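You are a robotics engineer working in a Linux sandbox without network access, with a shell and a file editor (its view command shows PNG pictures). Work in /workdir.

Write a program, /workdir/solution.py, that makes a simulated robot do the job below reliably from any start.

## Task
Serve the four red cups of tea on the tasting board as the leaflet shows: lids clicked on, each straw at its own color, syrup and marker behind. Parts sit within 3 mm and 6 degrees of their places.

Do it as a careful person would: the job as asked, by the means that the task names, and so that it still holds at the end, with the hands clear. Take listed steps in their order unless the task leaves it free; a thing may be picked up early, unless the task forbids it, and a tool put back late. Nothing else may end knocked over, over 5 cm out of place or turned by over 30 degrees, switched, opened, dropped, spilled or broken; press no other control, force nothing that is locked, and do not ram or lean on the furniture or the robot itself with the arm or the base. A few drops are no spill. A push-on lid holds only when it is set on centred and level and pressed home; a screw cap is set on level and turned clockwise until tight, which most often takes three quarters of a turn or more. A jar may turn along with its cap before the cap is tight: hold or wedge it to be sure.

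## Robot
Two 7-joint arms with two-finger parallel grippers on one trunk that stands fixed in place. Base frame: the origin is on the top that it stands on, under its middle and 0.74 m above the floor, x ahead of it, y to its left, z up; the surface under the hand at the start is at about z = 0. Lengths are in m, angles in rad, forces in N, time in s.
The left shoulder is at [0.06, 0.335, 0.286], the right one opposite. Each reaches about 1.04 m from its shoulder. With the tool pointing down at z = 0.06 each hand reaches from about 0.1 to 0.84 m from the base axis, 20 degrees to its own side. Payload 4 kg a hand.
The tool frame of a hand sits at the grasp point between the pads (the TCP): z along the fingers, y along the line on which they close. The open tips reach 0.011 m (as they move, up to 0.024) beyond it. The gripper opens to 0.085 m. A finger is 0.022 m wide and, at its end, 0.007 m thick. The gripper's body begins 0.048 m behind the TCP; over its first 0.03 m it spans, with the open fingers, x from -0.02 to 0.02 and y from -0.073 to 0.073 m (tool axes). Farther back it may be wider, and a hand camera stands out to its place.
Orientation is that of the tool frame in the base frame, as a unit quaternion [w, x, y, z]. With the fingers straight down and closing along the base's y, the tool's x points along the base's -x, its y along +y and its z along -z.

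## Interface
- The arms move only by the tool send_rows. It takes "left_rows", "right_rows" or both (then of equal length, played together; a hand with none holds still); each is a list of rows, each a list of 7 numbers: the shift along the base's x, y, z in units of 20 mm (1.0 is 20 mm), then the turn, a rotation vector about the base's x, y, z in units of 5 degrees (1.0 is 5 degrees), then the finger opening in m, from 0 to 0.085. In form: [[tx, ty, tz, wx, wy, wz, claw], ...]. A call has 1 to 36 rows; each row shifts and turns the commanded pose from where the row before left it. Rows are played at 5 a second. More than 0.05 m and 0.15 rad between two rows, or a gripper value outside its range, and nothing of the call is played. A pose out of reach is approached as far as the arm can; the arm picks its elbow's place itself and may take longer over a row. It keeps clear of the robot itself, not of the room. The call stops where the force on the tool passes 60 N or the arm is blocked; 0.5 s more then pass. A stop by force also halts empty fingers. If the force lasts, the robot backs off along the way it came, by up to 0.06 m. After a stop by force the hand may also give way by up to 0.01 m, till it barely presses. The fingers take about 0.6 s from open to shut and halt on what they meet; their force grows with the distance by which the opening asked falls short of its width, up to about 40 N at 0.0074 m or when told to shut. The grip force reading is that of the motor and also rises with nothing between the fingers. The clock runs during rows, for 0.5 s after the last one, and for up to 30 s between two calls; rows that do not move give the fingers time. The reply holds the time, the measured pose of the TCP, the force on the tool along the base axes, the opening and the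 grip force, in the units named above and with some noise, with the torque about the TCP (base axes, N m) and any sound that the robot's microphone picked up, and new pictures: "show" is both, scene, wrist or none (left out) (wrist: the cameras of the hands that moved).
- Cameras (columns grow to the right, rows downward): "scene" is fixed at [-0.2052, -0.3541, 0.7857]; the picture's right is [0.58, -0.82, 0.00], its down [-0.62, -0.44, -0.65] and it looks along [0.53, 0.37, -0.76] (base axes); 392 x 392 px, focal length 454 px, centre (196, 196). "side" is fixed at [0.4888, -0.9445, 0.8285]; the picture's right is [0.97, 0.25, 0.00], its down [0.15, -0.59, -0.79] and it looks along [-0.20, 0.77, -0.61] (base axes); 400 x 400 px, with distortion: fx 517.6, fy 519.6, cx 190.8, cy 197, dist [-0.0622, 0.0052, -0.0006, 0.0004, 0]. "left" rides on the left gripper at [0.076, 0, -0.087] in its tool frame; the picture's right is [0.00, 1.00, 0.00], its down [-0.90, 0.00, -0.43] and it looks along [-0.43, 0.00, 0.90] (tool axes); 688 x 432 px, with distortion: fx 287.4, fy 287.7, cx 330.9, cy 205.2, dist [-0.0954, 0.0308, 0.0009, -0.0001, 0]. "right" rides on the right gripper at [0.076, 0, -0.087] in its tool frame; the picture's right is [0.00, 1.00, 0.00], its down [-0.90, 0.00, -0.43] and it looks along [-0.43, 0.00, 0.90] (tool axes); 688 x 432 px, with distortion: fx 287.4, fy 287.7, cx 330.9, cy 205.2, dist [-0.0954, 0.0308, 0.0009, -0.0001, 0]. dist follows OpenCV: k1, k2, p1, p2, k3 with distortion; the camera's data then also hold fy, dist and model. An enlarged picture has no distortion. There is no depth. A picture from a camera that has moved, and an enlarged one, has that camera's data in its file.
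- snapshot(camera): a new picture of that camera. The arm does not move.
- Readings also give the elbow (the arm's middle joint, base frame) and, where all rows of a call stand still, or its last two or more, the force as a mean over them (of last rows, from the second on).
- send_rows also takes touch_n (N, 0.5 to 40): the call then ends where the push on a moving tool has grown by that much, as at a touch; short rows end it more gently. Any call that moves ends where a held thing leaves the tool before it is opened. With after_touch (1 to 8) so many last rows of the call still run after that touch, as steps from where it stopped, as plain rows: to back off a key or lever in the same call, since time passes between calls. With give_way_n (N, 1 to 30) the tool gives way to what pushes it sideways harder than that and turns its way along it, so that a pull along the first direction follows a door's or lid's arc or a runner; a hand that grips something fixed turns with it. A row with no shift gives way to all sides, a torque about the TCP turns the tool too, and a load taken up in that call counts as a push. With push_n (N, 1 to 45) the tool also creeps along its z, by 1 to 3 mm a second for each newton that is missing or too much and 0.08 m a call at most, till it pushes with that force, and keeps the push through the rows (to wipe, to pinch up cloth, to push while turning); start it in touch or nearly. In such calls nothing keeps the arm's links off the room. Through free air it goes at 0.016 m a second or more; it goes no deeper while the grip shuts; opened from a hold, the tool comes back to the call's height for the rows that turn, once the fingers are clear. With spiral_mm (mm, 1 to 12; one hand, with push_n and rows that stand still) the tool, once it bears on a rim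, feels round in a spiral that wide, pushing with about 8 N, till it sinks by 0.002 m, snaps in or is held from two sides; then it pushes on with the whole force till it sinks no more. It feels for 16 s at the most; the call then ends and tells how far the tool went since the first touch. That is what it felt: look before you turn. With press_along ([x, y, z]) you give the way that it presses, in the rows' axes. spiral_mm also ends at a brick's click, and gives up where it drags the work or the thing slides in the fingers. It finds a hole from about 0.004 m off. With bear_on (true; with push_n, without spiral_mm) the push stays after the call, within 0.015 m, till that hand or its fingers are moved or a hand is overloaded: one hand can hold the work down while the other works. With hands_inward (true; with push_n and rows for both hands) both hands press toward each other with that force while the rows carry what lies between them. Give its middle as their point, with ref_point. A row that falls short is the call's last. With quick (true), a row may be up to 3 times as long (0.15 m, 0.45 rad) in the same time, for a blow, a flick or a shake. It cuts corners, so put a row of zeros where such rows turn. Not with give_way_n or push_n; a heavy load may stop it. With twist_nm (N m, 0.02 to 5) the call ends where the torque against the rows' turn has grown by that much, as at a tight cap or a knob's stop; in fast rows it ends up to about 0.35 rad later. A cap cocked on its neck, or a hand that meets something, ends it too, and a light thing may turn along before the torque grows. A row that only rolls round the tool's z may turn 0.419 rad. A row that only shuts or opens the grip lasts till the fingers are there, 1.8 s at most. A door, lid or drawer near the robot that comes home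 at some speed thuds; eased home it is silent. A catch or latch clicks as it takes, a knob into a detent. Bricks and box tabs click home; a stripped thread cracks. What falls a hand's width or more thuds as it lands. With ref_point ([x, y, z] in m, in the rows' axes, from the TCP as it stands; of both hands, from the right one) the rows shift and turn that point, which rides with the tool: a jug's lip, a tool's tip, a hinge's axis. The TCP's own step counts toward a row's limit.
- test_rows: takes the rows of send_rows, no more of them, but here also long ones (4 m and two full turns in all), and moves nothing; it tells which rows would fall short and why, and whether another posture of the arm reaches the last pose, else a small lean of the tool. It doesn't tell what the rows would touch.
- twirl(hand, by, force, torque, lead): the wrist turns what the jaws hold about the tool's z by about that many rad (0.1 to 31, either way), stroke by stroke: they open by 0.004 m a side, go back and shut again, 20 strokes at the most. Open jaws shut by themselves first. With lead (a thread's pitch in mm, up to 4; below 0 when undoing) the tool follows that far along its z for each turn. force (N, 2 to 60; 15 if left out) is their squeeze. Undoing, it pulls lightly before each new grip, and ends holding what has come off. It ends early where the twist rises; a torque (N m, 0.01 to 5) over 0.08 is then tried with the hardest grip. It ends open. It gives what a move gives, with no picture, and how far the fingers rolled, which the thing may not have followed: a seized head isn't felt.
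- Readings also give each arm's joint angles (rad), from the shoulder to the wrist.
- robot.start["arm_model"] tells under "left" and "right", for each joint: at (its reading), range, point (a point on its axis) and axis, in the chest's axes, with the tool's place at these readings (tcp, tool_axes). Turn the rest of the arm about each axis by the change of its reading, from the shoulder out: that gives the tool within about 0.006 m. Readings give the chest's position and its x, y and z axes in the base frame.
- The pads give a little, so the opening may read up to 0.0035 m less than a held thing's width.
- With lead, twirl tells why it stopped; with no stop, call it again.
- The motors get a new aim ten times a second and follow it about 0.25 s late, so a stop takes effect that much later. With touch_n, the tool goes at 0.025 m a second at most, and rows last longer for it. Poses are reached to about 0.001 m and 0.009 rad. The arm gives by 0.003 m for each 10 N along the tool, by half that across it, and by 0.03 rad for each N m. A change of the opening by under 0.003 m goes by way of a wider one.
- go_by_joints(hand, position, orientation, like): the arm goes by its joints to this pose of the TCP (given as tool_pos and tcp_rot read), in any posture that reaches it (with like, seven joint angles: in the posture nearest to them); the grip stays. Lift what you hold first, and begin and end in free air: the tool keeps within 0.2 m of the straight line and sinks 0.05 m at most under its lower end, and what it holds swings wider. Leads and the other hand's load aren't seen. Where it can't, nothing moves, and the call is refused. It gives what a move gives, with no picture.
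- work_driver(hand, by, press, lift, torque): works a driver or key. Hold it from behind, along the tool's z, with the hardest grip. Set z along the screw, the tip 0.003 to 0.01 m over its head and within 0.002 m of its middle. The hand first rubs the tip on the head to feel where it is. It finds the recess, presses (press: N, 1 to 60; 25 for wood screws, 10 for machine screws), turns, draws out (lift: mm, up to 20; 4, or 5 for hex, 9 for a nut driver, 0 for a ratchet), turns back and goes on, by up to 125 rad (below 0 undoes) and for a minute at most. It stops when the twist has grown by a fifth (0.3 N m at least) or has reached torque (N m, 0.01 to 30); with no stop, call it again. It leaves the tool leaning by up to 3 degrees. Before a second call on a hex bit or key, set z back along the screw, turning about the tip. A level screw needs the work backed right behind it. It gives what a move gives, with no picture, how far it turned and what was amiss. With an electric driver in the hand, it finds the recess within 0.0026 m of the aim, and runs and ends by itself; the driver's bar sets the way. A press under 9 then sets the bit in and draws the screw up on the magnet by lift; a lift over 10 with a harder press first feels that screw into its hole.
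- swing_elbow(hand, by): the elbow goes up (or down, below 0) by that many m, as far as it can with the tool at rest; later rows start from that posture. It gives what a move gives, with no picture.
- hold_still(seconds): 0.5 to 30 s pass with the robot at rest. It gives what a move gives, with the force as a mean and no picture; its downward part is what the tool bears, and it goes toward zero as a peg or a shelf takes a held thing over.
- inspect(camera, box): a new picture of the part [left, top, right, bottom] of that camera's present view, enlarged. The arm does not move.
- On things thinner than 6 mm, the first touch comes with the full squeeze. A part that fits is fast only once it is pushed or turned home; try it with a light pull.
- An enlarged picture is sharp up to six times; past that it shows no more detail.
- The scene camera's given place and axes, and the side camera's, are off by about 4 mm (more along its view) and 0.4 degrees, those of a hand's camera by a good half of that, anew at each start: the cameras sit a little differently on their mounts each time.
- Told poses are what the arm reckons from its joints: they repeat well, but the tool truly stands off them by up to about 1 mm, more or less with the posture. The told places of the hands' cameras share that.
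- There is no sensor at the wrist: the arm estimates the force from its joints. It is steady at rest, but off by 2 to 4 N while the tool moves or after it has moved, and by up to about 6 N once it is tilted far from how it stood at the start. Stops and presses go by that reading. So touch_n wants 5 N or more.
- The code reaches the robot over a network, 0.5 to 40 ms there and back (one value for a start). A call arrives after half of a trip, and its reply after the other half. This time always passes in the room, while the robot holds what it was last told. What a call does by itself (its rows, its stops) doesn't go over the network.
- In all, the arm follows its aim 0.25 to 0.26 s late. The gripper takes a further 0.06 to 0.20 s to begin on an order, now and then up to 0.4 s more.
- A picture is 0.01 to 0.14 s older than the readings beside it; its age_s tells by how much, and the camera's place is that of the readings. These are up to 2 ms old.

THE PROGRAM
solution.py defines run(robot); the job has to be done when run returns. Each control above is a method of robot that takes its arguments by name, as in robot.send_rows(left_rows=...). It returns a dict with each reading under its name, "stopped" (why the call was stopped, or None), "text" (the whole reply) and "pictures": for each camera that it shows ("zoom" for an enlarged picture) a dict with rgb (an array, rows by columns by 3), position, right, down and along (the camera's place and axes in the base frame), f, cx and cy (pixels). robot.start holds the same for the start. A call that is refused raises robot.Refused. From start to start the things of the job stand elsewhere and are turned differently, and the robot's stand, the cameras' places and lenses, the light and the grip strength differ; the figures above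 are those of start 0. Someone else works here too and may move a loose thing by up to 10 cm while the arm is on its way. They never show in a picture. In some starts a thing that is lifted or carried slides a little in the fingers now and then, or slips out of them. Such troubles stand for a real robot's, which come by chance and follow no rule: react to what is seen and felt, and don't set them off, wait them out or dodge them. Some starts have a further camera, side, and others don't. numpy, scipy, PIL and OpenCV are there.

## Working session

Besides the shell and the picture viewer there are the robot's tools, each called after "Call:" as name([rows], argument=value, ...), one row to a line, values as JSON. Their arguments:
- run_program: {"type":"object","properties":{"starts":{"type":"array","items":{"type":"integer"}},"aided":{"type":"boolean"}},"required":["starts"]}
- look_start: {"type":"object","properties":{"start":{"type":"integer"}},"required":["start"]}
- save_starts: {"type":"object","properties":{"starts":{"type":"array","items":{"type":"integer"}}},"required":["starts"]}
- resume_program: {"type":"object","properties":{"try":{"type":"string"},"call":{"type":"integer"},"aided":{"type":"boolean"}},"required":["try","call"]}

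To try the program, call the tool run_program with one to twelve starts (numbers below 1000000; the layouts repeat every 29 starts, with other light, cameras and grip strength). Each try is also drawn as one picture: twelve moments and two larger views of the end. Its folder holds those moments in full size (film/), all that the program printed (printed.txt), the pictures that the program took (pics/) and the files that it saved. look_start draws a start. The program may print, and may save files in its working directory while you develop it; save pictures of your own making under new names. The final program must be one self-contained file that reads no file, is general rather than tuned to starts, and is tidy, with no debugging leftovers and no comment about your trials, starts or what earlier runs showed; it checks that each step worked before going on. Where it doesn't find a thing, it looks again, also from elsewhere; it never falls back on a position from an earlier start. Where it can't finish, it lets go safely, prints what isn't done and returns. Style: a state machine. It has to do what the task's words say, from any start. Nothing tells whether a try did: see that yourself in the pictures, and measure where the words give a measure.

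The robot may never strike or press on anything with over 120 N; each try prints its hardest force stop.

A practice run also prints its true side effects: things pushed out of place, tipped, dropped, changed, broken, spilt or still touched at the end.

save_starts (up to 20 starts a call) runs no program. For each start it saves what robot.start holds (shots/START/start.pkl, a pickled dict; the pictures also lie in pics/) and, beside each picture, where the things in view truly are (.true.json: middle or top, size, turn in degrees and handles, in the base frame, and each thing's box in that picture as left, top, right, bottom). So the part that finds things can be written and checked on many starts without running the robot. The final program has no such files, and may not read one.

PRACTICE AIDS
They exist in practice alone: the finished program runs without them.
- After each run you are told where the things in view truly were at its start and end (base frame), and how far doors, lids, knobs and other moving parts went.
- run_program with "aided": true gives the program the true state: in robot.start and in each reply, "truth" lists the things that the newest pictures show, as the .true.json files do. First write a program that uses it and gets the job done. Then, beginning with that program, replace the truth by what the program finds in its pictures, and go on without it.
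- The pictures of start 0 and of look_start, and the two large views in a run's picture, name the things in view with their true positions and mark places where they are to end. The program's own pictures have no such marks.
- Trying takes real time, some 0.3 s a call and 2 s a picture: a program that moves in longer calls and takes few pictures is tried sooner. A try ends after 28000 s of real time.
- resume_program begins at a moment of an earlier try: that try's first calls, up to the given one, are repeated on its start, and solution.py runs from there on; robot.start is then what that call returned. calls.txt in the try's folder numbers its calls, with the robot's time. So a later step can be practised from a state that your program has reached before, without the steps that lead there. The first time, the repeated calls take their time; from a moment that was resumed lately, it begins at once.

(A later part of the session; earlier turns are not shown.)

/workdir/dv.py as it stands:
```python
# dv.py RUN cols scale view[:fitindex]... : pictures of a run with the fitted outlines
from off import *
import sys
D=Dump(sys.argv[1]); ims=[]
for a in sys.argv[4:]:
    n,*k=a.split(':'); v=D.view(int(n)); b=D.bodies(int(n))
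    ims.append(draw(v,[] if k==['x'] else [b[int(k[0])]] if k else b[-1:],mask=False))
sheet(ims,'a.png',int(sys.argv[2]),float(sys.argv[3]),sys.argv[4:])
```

View /workdir/a.png

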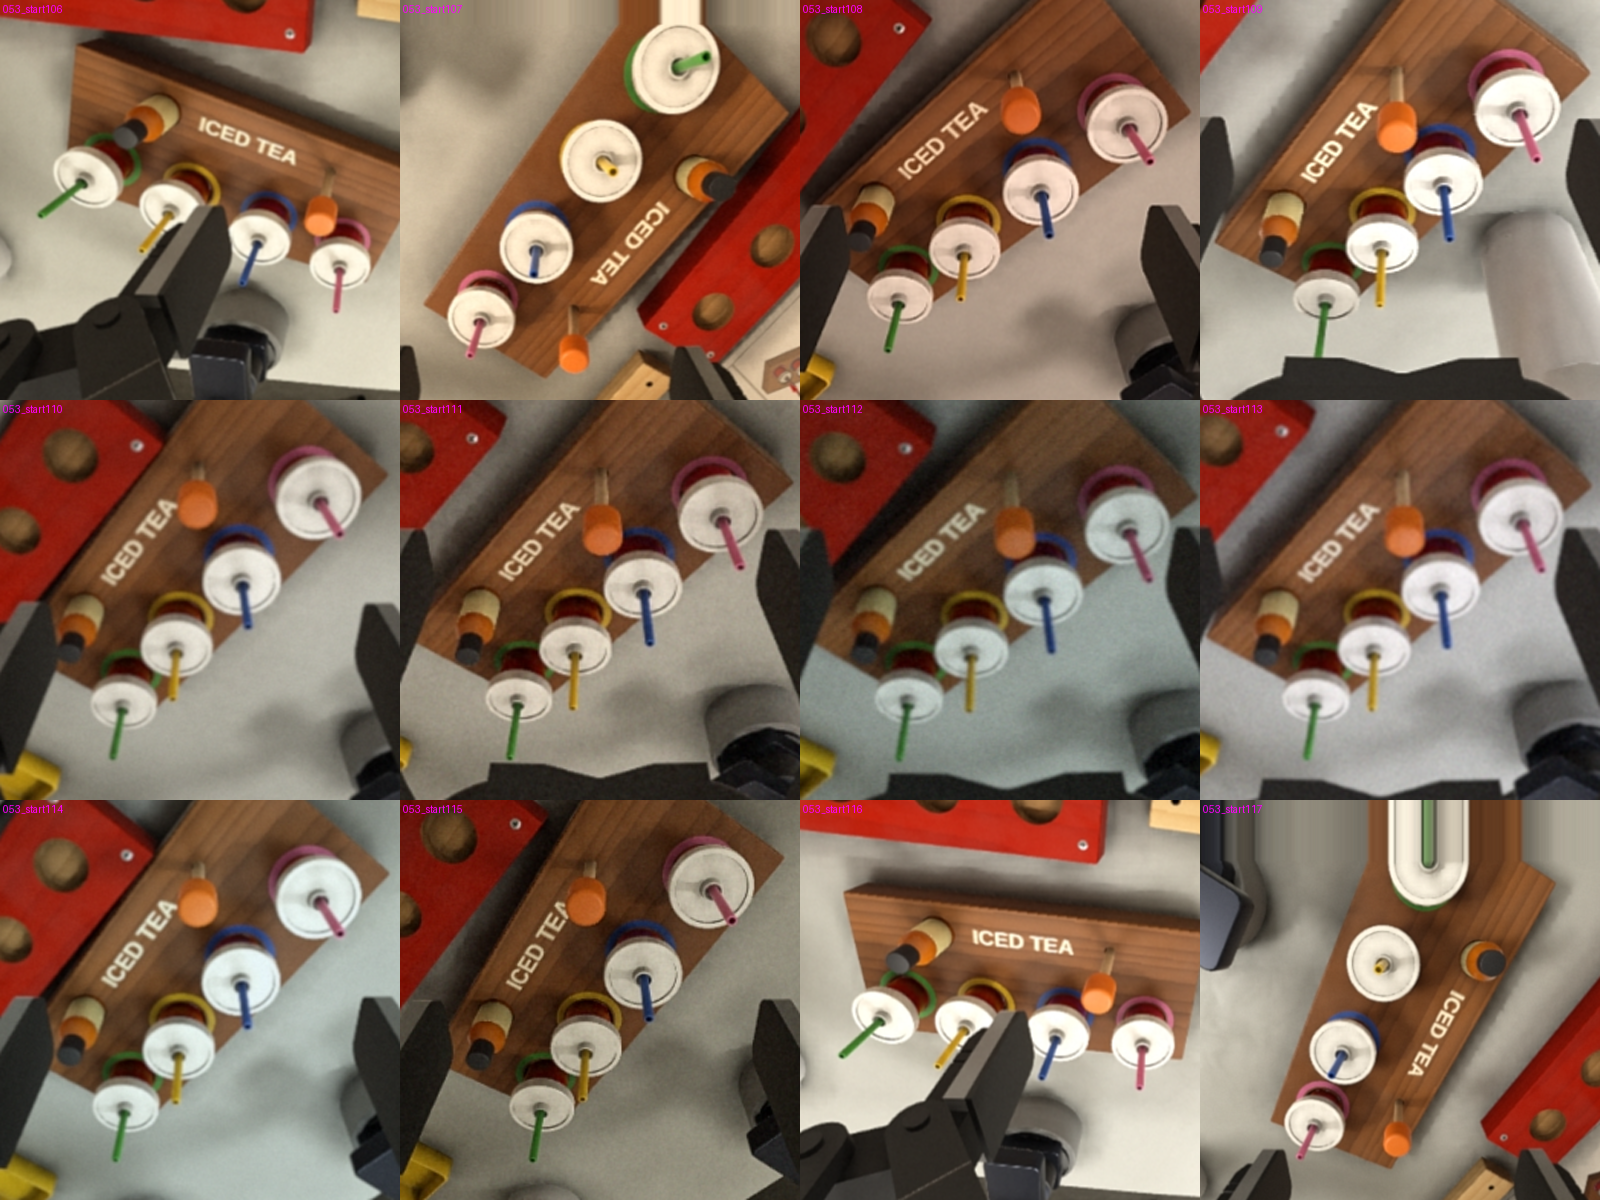

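```bash
cd /workdir && grep -E "fit marker \[(97|98|99|100|109|11[0-9])" runs/053_start117/log.txt | cut -c1-130; python3 dv.py 053_start117 2 0.75 99 100 111 112
```

```text
 603.6    fit marker [97] 0.78 [347.3, -149.8, 2.6] d [-0.3, 1.6, -0.3] lean [-37.6, 42.8] 
 607.3    fit marker [98] 0.68 [347.5, -150.0, 2.8] d [0.2, -0.2, 0.2] lean [-37.6, 42.8] 
 607.3    fit marker [98] 0.68 [347.6, -150.1, 2.9] d [0.0, -0.0, 0.1] lean [-37.6, 42.8] 
 636.0    fit marker [99] 0.39 [359.9, 11.8, 340.6] d [-0.0, -6.5, -4.9] lean [0.0, -35.8] 
 640.1    fit marker [100] 0.39 [359.9, 10.7, 340.2] d [0.0, -1.2, -0.4] lean [0.0, -35.1] 
 727.4    fit marker [109] 0.78 [334.7, -80.1, 3.9] d [-0.6, 1.2, 0.7] lean [-41.1, -28.8] 
 733.0    fit marker [110] 0.74 [334.2, -80.2, 3.7] d [-0.5, -0.1, -0.2] lean [-40.9, -28.8] 
 733.0    fit marker [110] 0.74 [334.2, -80.3, 3.8] d [-0.0, -0.0, 0.1] lean [-40.9, -28.8] 
 758.5    fit marker [111] 0.46 [360.0, 3.8, 345.2] d [0.0, -5.0, -4.4] lean [-0.0, -33.1] 
 763.1    fit marker [112] 0.44 [360.1, 3.4, 345.9] d [0.0, -0.4, 0.7] lean [-0.0, -32.9] 
 785.0    fit marker [113] 0.69 [300.6, -71.8, 57.9] d [0.4, -0.6, 0.2] lean [-0.2, -0.4] 
 785.0    fit marker [113] 0.72 [301.1, -71.7, 56.6] d [0.9, -0.5, -1.2] lean [0.2, -0.5] 
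 785.0    fit marker [113] 0.73 [301.1, -71.7, 56.6] d [0.9, -0.5, -1.2] lean [0.2, -0.6] 
 786.9    fit marker [115] 0.83 [245.4, -71.2, 57.7] d [0.1, 0.3, -0.0] lean [0.1, 0.0] 
 786.9    fit marker [115] 0.83 [245.5, -71.3, 57.3] d [0.2, 0.3, -0.5] lean [0.2, 0.0] 
 786.9    fit marker [115] 0.84 [245.5, -71.2, 57.4] d [0.2, 0.3, -0.4] lean [0.2, -0.0] 
 795.3    fit marker [116] 0.92 [244.6, -71.4, 10.3] d [-0.6, -0.2, 0.2] lean [-0.3, -0.0] 
 807.9    fit marker [117, 118, 119, 120] 0.55 [244.2, -71.4, 9.5] d [-0.4, 0.1, -0.8] lean [0.2, -0.4] 
```

View /workdir/a.png

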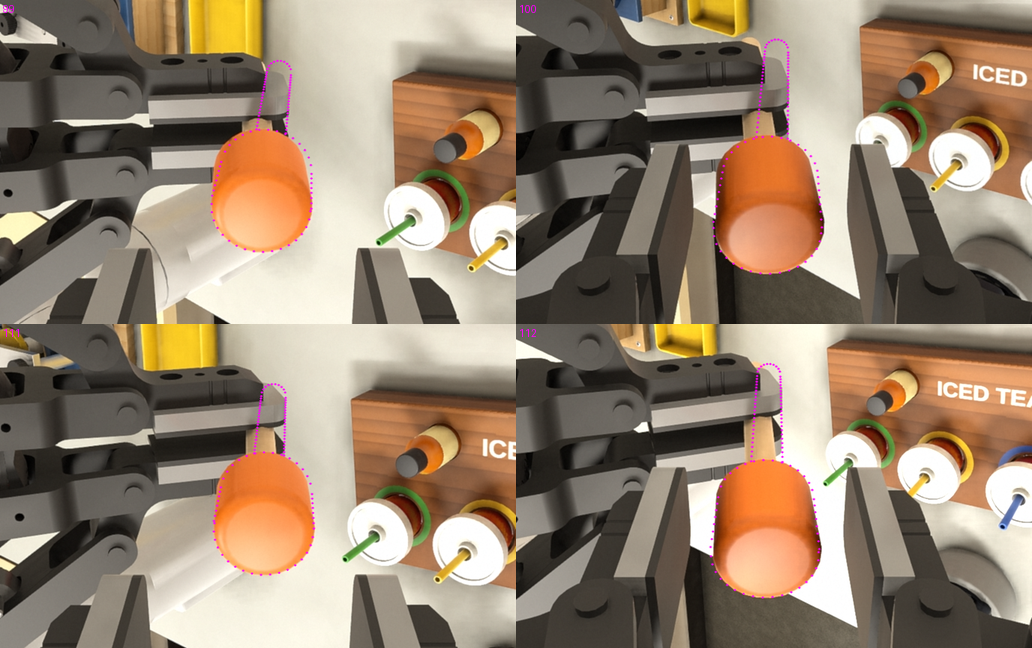

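```bash
cd /workdir && ls && wc -l src/* && cat build.sh
```

```text
a.png
b.png
base.py
build.sh
cases.py
dv.py
e1.py
e2.py
ed.py
exp1.py
exp2.py
exp3.py
exp4.py
exp5.py
exp6.py
fin.py
fixl.npy
lay.py
lg.sh
log.txt
m1.py
m2.py
mock.out
mock.py
off.py
pics
pk.py
pr.py
pv.py
rl.sh
runs
scn.py
sheet.py
shots
shp.py
sm.sh
sol.py
solution.py
src
src_021
src_028
src_037
src_045
src_050
src_051
src_053
start0
t1.py
t10.py
t11.py
t12.py
t13.py
t14.py
t15.pkl
t15.py
t16.py
t17.py
t18.py
t19.pkl
t19.py
t19_old.pkl
t2.py
t20.py
t21.py
t22.py
t23.py
t24.py
t25.py
t26.py
t27.py
t28.py
t29.py
t3.py
t30.py
t31.py
t32.py
t33.py
t34.py
t4.py
t5.py
t6.py
t7.py
t8.py
t9.py
vis0.py
   216 src/a_geometry.py
   155 src/b_pictures.py
   262 src/c_outlines.py
    37 src/d_kinds.py
   253 src/e_search.py
   243 src/f_arm.py
   428 src/g_scene.py
   341 src/h_planner.py
   532 src/k_job.py
    24 src/v_offer.py
     7 src/w_boss.py
     8 src/w_lids.py
    10 src/w_look.py
     7 src/w_off.py
     7 src/w_press.py
    21 src/w_slot.py
     2 src/w_sticks.py
     7 src/w_straws.py
    33 src/x_gather.py
    24 src/y_drop.py
    26 src/y_stat.py
   104 src/z_debug.py
  2747 total
#!/bin/bash
# build.sh [extra pieces...] : joins the source pieces into solution.py
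cd /workdir; cat src/[a-k]_*.py "$@" > solution.py; cat src/[a-k]_*.py > sol.py
```

```bash
cd /workdir && cat src/k_job.py
```

```text
# ---------------------------------------------------------------------------------------------
# The state machine
# ---------------------------------------------------------------------------------------------

MOST_STEPS, MOST_SETBACKS, MOST_SETBACKS_FOR_A_PART = 300, 12, 10
OPENING_ON_LID = 0.038


class State(enum.Enum):
    SURVEY = enum.auto()
    CHOOSE = enum.auto()
    APPROACH = enum.auto()
    GRASP = enum.auto()
    CARRY = enum.auto()
    AIM = enum.auto()
    INSERT = enum.auto()
    PRESS = enum.auto()
    RELEASE = enum.auto()
    REVIEW = enum.auto()
    FINISH = enum.auto()
    RECOVER = enum.auto()
    SEARCH = enum.auto()
    OFFER = enum.auto()
    TAKE = enum.auto()
    SET_DOWN = enum.auto()
    NUDGE = enum.auto()
    DONE = enum.auto()


class Job:
    """Each state is a method of the same name that returns the next state."""

    def __init__(self, robot):
        self.robot = robot
        self.arms = [Arm(robot, "right"), Arm(robot, "left")]
        self.scene = Scene()
        self.planner = Planner(self.scene, self.arms)
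        self.plan = None            # the move that is under way
        self.hold = None            # the part in the fingers, in tool coordinates
        self.push = self.hover_view = None
        self.place_yaw = self.goal = None
        self.setbacks = self.misses = 0

    def run(self):
        state = State.SURVEY
        for step in itertools.count():
            if state is State.DONE:
                return
            if step > MOST_STEPS or self.setbacks > MOST_SETBACKS:
                state = State.FINISH
            try:
                state = getattr(self, state.name.lower())()
            except (Setback, self.robot.Refused) as setback:
                print(f"{state.name.lower()}: {setback}")
                self.setbacks += 1
                state = State.DONE if state is State.FINISH else State.RECOVER

    # ----- the part in hand -----

    @property
    def held(self):
        """The held part in the base frame."""
        return self.hold and self.hold.carried(self.arm.pos, self.arm.axes)

    @property
    def gripping(self):
        return self.hold and self.arm.width > (self.plan.grip.width + self.plan.grip.squeeze) / 2

    def check_grip(self):
        if not self.gripping:
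            raise Setback(f"the {self.plan.part.kind.name} has left the fingers")

    def close_on(self, arm, body, grip):
        """Grip a body and return the hold; the fingers centre it and turn it square to them."""
        arm.grip(grip.squeeze)
        if abs(arm.width - grip.width) > 0.003:
            raise Setback(f"the fingers closed to {arm.width} m on the {self.plan.part.kind.name}")
        hold = body.relative_to(arm.pos, arm.axes)
        height, axes = gripped_height(hold), Pose(UP, 0.0, slant(hold)).axes.T
        return Body(PINCHED_CUP if body.shape is CUP else body.shape,
                    hold.at(height) * (1, 0, 1) - height * axes[:, 2], axes)

    def see_held(self):
        """Measure how the part sits in the fingers: as before, slid or cocked between the pads."""
        arm, held = self.arm, self.held
        view, seen = arm.look(held, 0.012), Fit(held, 0.0)
        pivot = held.at(gripped_height(self.hold) + 0.004)
        for shift, turn, lead in (((0.0004, 0.0004, 0.0004), (0.004, 0.004, 0), 0.0),
                                  ((0.002, 0.0004, 0.004), (0.004, 0.08, 0), 0.04),
                                  ((0.002, 0.0004, 0.002), (0.04, 0.08, 0), 0.15)):
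            rival = fit(held, [view], freedoms(shift, turn, arm.axes), pivot)
            if rival.support > seen.support + lead:
                seen = rival
        if seen.support < 0.3:
            raise Setback(f"the {self.plan.part.kind.name} can't be made out in the fingers")
        self.hold = seen.body.relative_to(arm.pos, arm.axes)

    # ----- moving and looking -----

    def tool_points(self):
        if self.hold is None:
            return hand_points(self.arm.opening)
        return np.concatenate([hand_points(self.plan.grip.width), self.hold.surface()])

    def obstacles(self):
        return [TABLE, *self.scene.obstacles(*([self.plan.part] if self.hold else []))]

    def raised_clear(self, pose):
        """The pose, raised till the hand and what it holds are clear of everything."""
        points, obstacles = self.tool_points(), self.obstacles()
        while clearance(pose.carry(points), obstacles) < 0.02 and pose.pos[2] < 0.4:
            pose = pose.moved(0.005 * UP)
        return pose

    def rise(self):
        pose = self.arm.pose
        self.arm.shift(max(self.raised_clear(pose).pos[2] - pose.pos[2], 0.02) * UP)

    def follow_route(self, goals):
        """Go to the first of the goals that a route leads to, and return it."""
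        arm = self.arm
        if arm.askew:
            arm.unwind(MEETING_POINT)
        for goal in goals:
            if legs := self.planner.route(arm, goal, self.tool_points(), self.obstacles()):
                arm.go(legs, 0.6 if self.hold else 1.0)
                return goal
        return None

    def travel(self, goals):
        """The same, with a second try from a better posture."""
        goals = list(itertools.islice(goals, 6))
        reached = self.follow_route(goals)
        if not reached:
            if self.hold:
                self.arm.read(self.robot.swing_elbow(hand=self.arm.side, by=0.3))
            else:
                self.park(self.arm)
            reached = self.follow_route(goals)
        if not reached:
            raise Setback(f"the {self.arm.side} arm has no way there")
        return reached

    def park(self, arm):
        """Take an empty hand to its side."""
        self.arm = arm
        there = np.linalg.norm(arm.pos - arm.rest.pos) < 0.07 or (
            not arm.askew and self.follow_route([arm.rest]))
        if not there or abs(arm.joints[2]) > 0.6:
            arm.unwind(arm.rest.pos)

    def use(self, arm):
        """Work with this arm from now on; the other one waits at its side."""
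        self.park(self.planner.other(arm))
        self.arm = arm
        if arm.wound_up:
            self.park(arm)

    def use_arm_for(self, point):
        self.use(min(self.arms, key=lambda arm: abs(apart(point, arm.shoulder) - 0.4)
                     + 0.12 * (arm is not self.arm) + 2 * arm.glare))

    def view_from(self, point, height, yaw):
        if not self.hold:
            self.arm.opening = FULLY_OPEN
        self.travel(self.planner.vantages(self.arm, point, height, yaw))
        return self.arm.look()

    def views_round(self, point, height, body=None):
        """Pictures of a point from above and from three sides, as far as the hand gets there."""
        self.use_arm_for(point)
        self.arm.opening, views = FULLY_OPEN, []
        for turn, aside in ((0.0, 0.4), (1.0, 0.0), (2.0, 0.4), (4.0, 0.4)):
            yaw = self.arm.sign * turn
            spot = point - aside * height * level(yaw)
            vantages = self.planner.vantages(self.arm, spot, height, yaw)
            if self.follow_route(itertools.islice(vantages, 4)):
                views.append(self.arm.look(body, 0.03))
        return views

    def find_board(self):
        """Look for the board from above till it shows; returns the views."""
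        views = []
        spots = [np.array([0.28, y, 0.0]) for y in (-0.15, 0.1, -0.4)]
        for spot in ([self.scene.board.foot] if self.scene.board else []) + spots:
            views.append(self.view_from(spot, 0.45, 0.0))
            if self.scene.track_board(views[-1:], self.held):
                return views
        raise Setback("the board is nowhere to be seen")

    def see_part(self, views, leeway):
        """Refit the planned part.  If it isn't there, it is lost from now on."""
        part = self.plan.part
        seen = self.scene.sight(part, views, leeway)
        if seen.support > 0.35:
            part.body = seen.body
        else:
            part.setbacks[self.arm] += 1
            self.scene.lose(part)
        return seen.support > 0.35

    def see_seated(self, seat, views):
        """Check a seated part; if the views leave doubt, find the board anew and look all round."""
        if self.scene.shows_seated(seat, views):
            return True
        self.find_board()
        body = seat.part.body
        if self.scene.shows_seated(seat, self.views_round(body.middle, 0.27, body)):
            return True
        self.scene.lose(seat.part)
        return False

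    # ----- the states of the plain course -----

    def survey(self):
        """Calibrate both cameras on the board and find every part."""
        views = []
        for arm in self.arms:
            self.use(arm)
            if self.scene.board is None:
                views += self.find_board()
            rings, side = self.scene.board.foot, np.array([0.0, arm.sign, 0.0])
            views.append(self.view_from(rings + 0.2 * side + (0.08, 0, 0), 0.44, 0.0))
            spots = (0.06, 0.05, 0.0), (0.0, 0.02, 1.57), (-0.03, 0.07, 3.0)
            close = [self.view_from(rings + aside * side + (ahead, 0, 0), 0.31, arm.sign * yaw)
                     for ahead, aside, yaw in spots]
            if not (self.scene.calibrate(arm, close) and self.scene.track_board(close)):
                self.scene.board = None
                raise Setback("the views of the board don't agree")
            views += close
        more = [(rings + (ahead, aside, 0), yaw) for yaw in (0.0, 1.57)
                for ahead, aside in ((0.17, -0.2), (-0.05, -0.3), (-0.05, 0.25), (0.17, 0.1))]
        while missing := self.scene.take_stock(views):
            if not more:
                print("not found:", ", ".join(kind.name for kind in missing))
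                break
            spot, yaw = more.pop(0)
            self.use_arm_for(spot)
            views.append(self.view_from(spot, 0.33, self.arm.sign * yaw))
        return State.CHOOSE

    def choose(self):
        """Take up the first step of the leaflet that is not done."""
        if self.scene.lost:
            return State.SEARCH
        for kind in LEAFLET_ORDER:
            seats = [seat for seat in self.scene.seats if seat.kind is kind and not seat.part
                     and (not seat.below or seat.below.part)]
            parts = [part for part in self.scene.free_parts(kind)
                     if sum(part.setbacks.values()) < MOST_SETBACKS_FOR_A_PART]
            self.plan = seats and parts and self.planner.next_plan(seats, parts, self.arm)
            if self.plan:
                self.use(self.plan.arm)
                return State.APPROACH
            self.push = seats and self.planner.next_nudge(parts)
            if self.push:
                return State.NUDGE
        return State.REVIEW

    def approach(self):
        """Hover over the part and look at it."""
        plan, arm, part = self.plan, self.arm, self.plan.part
        arm.opening, hovers = plan.grip.opening, {}
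        for cost, yaw in self.planner.pick_yaws(arm, part, plan.hold, plan.grip)[:6]:
            if cost < math.inf:
                pose = pose_gripping(plan.hold, part.body, yaw)
                lift = part.block.top + 0.025 - pose.carry(plan.grip.points)[:, 2].min()
                hovers[self.raised_clear(pose.moved(lift * UP))] = yaw
        self.plan = plan._replace(yaw=hovers[self.travel(hovers)])
        self.hover_view = arm.look(part.body, 0.016)
        if not self.see_part([self.hover_view], 0.004):
            return State.SEARCH
        if part.kind is STRAWS and not self.scene.check_colour(part, self.hover_view):
            return State.CHOOSE
        return State.GRASP

    def grasp(self):
        """Go down round the part, look once more, grip it and lift it."""
        plan, arm, part = self.plan, self.arm, self.plan.part
        goal = plan.pick_pose()
        arm.settle(goal.lifted_to(arm.pos[2]), tolerance=0.0008)
        if arm.feel((goal.pos[2] + 0.001 - arm.pos[2]) * UP) and arm.pos[2] > goal.pos[2] + 0.002:
            raise Setback(f"the fingers met something on their way round the {part.kind.name}")
        arm.ease_off()
        view = arm.look(part.body)
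        leeway, views = (0.0025, [view]) if part.may_roll else (0.001, [self.hover_view, view])
        if not (self.see_part([view], leeway) and self.see_part(views, 0.001)):
            return State.SEARCH
        arm.settle(plan.pick_pose(), tolerance=0.0006)
        if plan.hands_over and plan.grip.width < 0.01:
            arm.feel(-0.003 * UP, 0.001)
            arm.ease_off()
        self.hold, self.misses = self.close_on(arm, part.body, plan.grip), 0
        if plan.hands_over and part.kind is STRAWS and gripped_height(self.hold) > STRAW.height / 2:
            self.hold = self.hold.flipped()
        if part.astray and (aside := self.planner.way_out(part, self.held)).any():
            arm.feel(aside + 0.002 * UP, 0.003)
        arm.shift(0.035 * UP, 0.008)
        return State.OFFER if plan.hands_over else State.CARRY

    def carry(self):
        """Bring the part to where the camera sees both it and its place."""
        plan, seat, stands = self.plan, self.plan.seat, {}
        foot = self.scene.target(seat).foot + (seat.kind.entry + 0.025) * UP
        yaws = self.planner.place_yaws(plan.arm, seat, plan.part, self.hold, plan.grip)
        for cost, yaw in yaws[:6]:
            if cost < math.inf:
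                pose = self.raised_clear(pose_holding(self.hold, foot, yaw))
                for _ in range(4):
                    pose = self.raised_clear(pose.moved(LOOK_AHEAD / 4 * level(yaw)))
                stands[pose] = yaw
        if not stands:
            return State.SET_DOWN
        self.place_yaw = stands[self.travel(stands)]
        self.check_grip()
        return State.AIM

    def aim(self):
        """Measure the part in the fingers and its place, with one camera from one pose."""
        seat, scene, arm = self.plan.seat, self.scene, self.arm
        self.see_held()
        if abs(slant(self.hold) - arm.pose.pitch) > 0.1:
            return State.CARRY
        target = scene.target(seat)
        stack = [seat.below.part] if seat.below else []
        seen = fit(target, [arm.look(target)], freedoms((0.002, 0.002, 0.0007)),
                   blockers=[*scene.blockers(self.plan.part, *stack), self.held])
        if seen.support < 0.35:
            self.find_board()
            raise Setback(f"the place for {seat.name} was not where it had been")
        self.goal = seen.body.foot
        return State.INSERT

    def insert(self):
        """Line the part up, lower it till it touches, and press a lid home."""
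        seat, kind, arm = self.plan.seat, self.plan.seat.kind, self.arm
        mouth = self.goal + (kind.entry + 0.006) * UP
        above = pose_holding(self.hold, mouth, self.place_yaw).lifted_to(arm.pos[2])
        arm.go([arm.line(arm.pose, above)], 0.5)
        self.see_held()
        over = pose_holding(self.hold, mouth, self.place_yaw)
        if arm.feel((over.pos[2] - arm.pos[2]) * UP):
            raise Setback(f"{seat.name} met something on its way down")
        arm.settle(over, self.hold.foot)
        arm.heard_click = False
        home = self.lower_home()
        if not home and self.misses and kind in (SYRUP, MARKERS):
            arm.feel_for_hole()
            home = self.lower_home()
        if not home:
            raise Setback(f"{seat.name} stopped short of its place")
        return State.PRESS if kind is LIDS and not arm.press_till_click() else State.RELEASE

    def lower_home(self):
        """Lower the part till it touches.  True if it is then as deep as it belongs."""
        kind = self.plan.seat.kind
        depth = self.goal[2] + kind.home
        self.arm.feel((depth - 0.005 - self.held.foot[2]) * UP, 0.003)
        self.check_grip()
        return self.held.foot[2] - depth < 0.003 + (kind.entry - kind.home) / 4

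    def press(self):
        """A lid that slid in the fingers before it clicked gets their tips on its rim."""
        arm, lid = self.arm, self.plan.part
        self.let_go()
        self.rise()
        arm.grip(OPENING_ON_LID)
        tips = arm.pose.carry(fingertips(OPENING_ON_LID))
        lowest = tips[tips[:, 2] < tips[:, 2].min() + 0.001].mean(0)
        arm.settle(arm.pose.moved(lid.body.at(0.016) - lowest), tolerance=0.0008)
        arm.feel(-0.011 * UP, 0.003)
        if not arm.press_till_click():
            raise Setback(f"{self.plan.seat.name} did not click")
        return State.RELEASE

    def let_go(self):
        part = self.plan.part
        self.arm.ease_off()
        self.arm.grip(self.plan.grip.opening)
        part.body, self.hold = Body(part.kind.shape, self.goal + part.kind.home * UP), None

    def release(self):
        """Let go, draw back and see how the part sits."""
        seat, part = self.plan.seat, self.plan.part
        self.let_go()
        seat.part, self.plan = part, None
        self.rise()
        return State.CHOOSE if self.see_seated(seat, [self.arm.look(part.body)]) else State.SEARCH

    def review(self):
        """Look over the board once more; a straw in its place vouches for its lid and cup."""
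        seats = [seat for seat in self.scene.seats if seat.part and seat.kind not in (CUPS, LIDS)]
        views = self.views_round(self.scene.board.foot, 0.33) if seats else []
        return State.FINISH if all(self.see_seated(seat, views) for seat in seats) else State.SEARCH

    def finish(self):
        """Say what is not done, let go and take the hands away."""
        for seat in self.scene.seats:
            if not seat.part:
                print(f"not done: {seat.name}")
        if not self.scene.seats:
            print("not done: anything")
        if self.gripping:
            self.set_down()
        self.hold = None
        self.rise()
        self.use(self.arm)
        self.park(self.arm)
        return State.DONE

    # ----- the states that put things right -----

    def recover(self):
        """Get clear after a setback, then try again with or without the part in hand."""
        plan = self.plan
        if not self.scene.seats:
            return State.SURVEY
        if not plan:
            return State.CHOOSE
        plan.part.setbacks[plan.arm] += 1
        if self.gripping:
            self.misses += 1
            self.rise()
            if self.misses > 3:
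                return State.SET_DOWN
            return State.OFFER if plan.hands_over else State.CARRY
        if not self.hold:
            plan.part.failed_picks.append(plan.pick_pose())
        plan.part.body, self.hold = self.held or plan.part.body, None
        self.arm.grip(plan.grip.opening)
        self.scene.lose(plan.part)
        return State.SEARCH

    def search(self):
        """Look for a lost part round where it was last, then farther off."""
        scene, part, self.plan = self.scene, self.scene.lost[0], None
        last = at_height(part.body.middle, 0.03)
        self.rise()
        for centre in [last, *(last + 0.18 * level(angle) for angle in YAWS[::6])]:
            views = self.views_round(centre, 0.3)
            scene.track_board(views)
            if any(scene.confirm(part, guess, self.views_round(guess.middle, 0.25, guess))
                   for guess in scene.guesses(part, views, centre)):
                break
        else:
            print(f"a {part.kind.name} is nowhere to be seen")
        scene.lost.remove(part)
        return State.CHOOSE

    def offer(self):
        """Hold out a part that was picked up lying, with its top toward the other hand."""
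        arm = self.arm
        for pose in self.planner.offers(arm, self.hold):
            if self.follow_route([replace(pose, pitch=0.0)]) and arm.go_by_joints(pose, arm.joints):
                self.check_grip()
                return State.TAKE
        raise Setback(f"the {arm.side} hand can't hold out the {self.plan.part.kind.name}")

    def take(self):
        """Let the other hand take the offered part by its top."""
        giver, taker, grip = self.arm, self.planner.other(self.arm), self.plan.part.kind.grip
        hold, opening = self.reach_for(taker), self.plan.grip.opening
        try:
            body = self.held
            pivot = body.at(gripped_height(self.hold))
            for distance, shift, turn in ((0.05, 0.003, 0.07), (0.0, 0.001, 0.01)):
                frame = frame_gripping(hold, body)
                if taker.feel(frame.pos + distance * body.axes[:, 2] - taker.pos):
                    raise Setback("the hands met")
                freedom = freedoms((shift, 0.0002, shift), (0.003, turn, 0.003), giver.axes)
                seen = fit(body, [taker.look(body, 0.008 + 3 * shift)], freedom, pivot)
                if seen.support < 0.3:
                    raise Setback(f"the offered {self.plan.part.kind.name} can't be made out")
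                body = seen.body
                frame = frame_gripping(hold, body)
                taker.settle(Frame(frame.pos + distance * body.axes[:, 2], frame.axes),
                             tolerance=0.0006)
            self.hold, self.arm = self.close_on(taker, body, grip), taker
            self.plan = self.plan._replace(arm=taker, hold=hold, grip=grip)
        finally:
            empty = self.planner.other(self.arm)
            empty.grip(opening if empty is giver else grip.opening)
            empty.shift(-0.09 * empty.axes[:, 2])
            empty.unwind(empty.rest.pos)
            self.arm.unwind(MEETING_POINT)
        return State.CARRY

    def reach_for(self, taker):
        """Bring a hand before the offered part; returns the hold in which it is to take it."""
        offered, holds = self.held, self.planner.taking_holds(self.plan, self.held)
        taker.grip(self.plan.part.kind.grip.opening)
        for hold in holds[:6]:
            frame = frame_gripping(hold, offered)
            if taker.go_by_joints(Frame(frame.pos + 0.1 * offered.axes[:, 2], frame.axes),
                                  like=[0.2, 0.3, 0.0, 1.6, 0.0, 1.4, 0.0]):
                return hold
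        raise Setback(f"the {taker.side} hand can't reach the offered part")

    def set_down(self):
        """Put the part on a free spot of the table near its place, to be picked up anew."""
        arm, part = self.arm, self.plan.part
        hovers = self.planner.free_spots(self.plan, self.hold)
        self.follow_route(map(self.raised_clear, itertools.islice(hovers, 12)))
        arm.feel(-(arm.pose.carry(self.tool_points())[:, 2].min() + 0.004) * UP, 0.008)
        arm.ease_off()
        part.body, self.hold = replace(self.held, shape=part.kind.shape), None
        arm.grip(self.plan.grip.opening)
        self.scene.lose(part)
        return State.SEARCH

    def nudge(self):
        """Push a part that lies too close to something lengthwise into the open."""
        _, arm, part, pose, shift = self.push
        part.setbacks[arm] += 2
        self.use(arm)
        arm.opening = SHUT.opening
        arm.settle(self.travel([self.raised_clear(pose.moved(0.02 * UP))]))
        self.scene.lose(part)
        arm.feel((pose.pos[2] - 0.008 - arm.pos[2]) * UP, 0.004)
        if arm.pos[2] > pose.pos[2] + 0.003:
            raise Setback(f"the fingers met something on their way behind the {part.kind.name}")
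        arm.ease_off()
        arm.shift(0.0015 * UP)
        start = arm.pos
        arm.feel(shift, force=12)
        part.body = replace(part.body, foot=part.body.foot + (arm.pos - start) / 2)
        return State.SEARCH


def run(robot):
    Job(robot).run()
```

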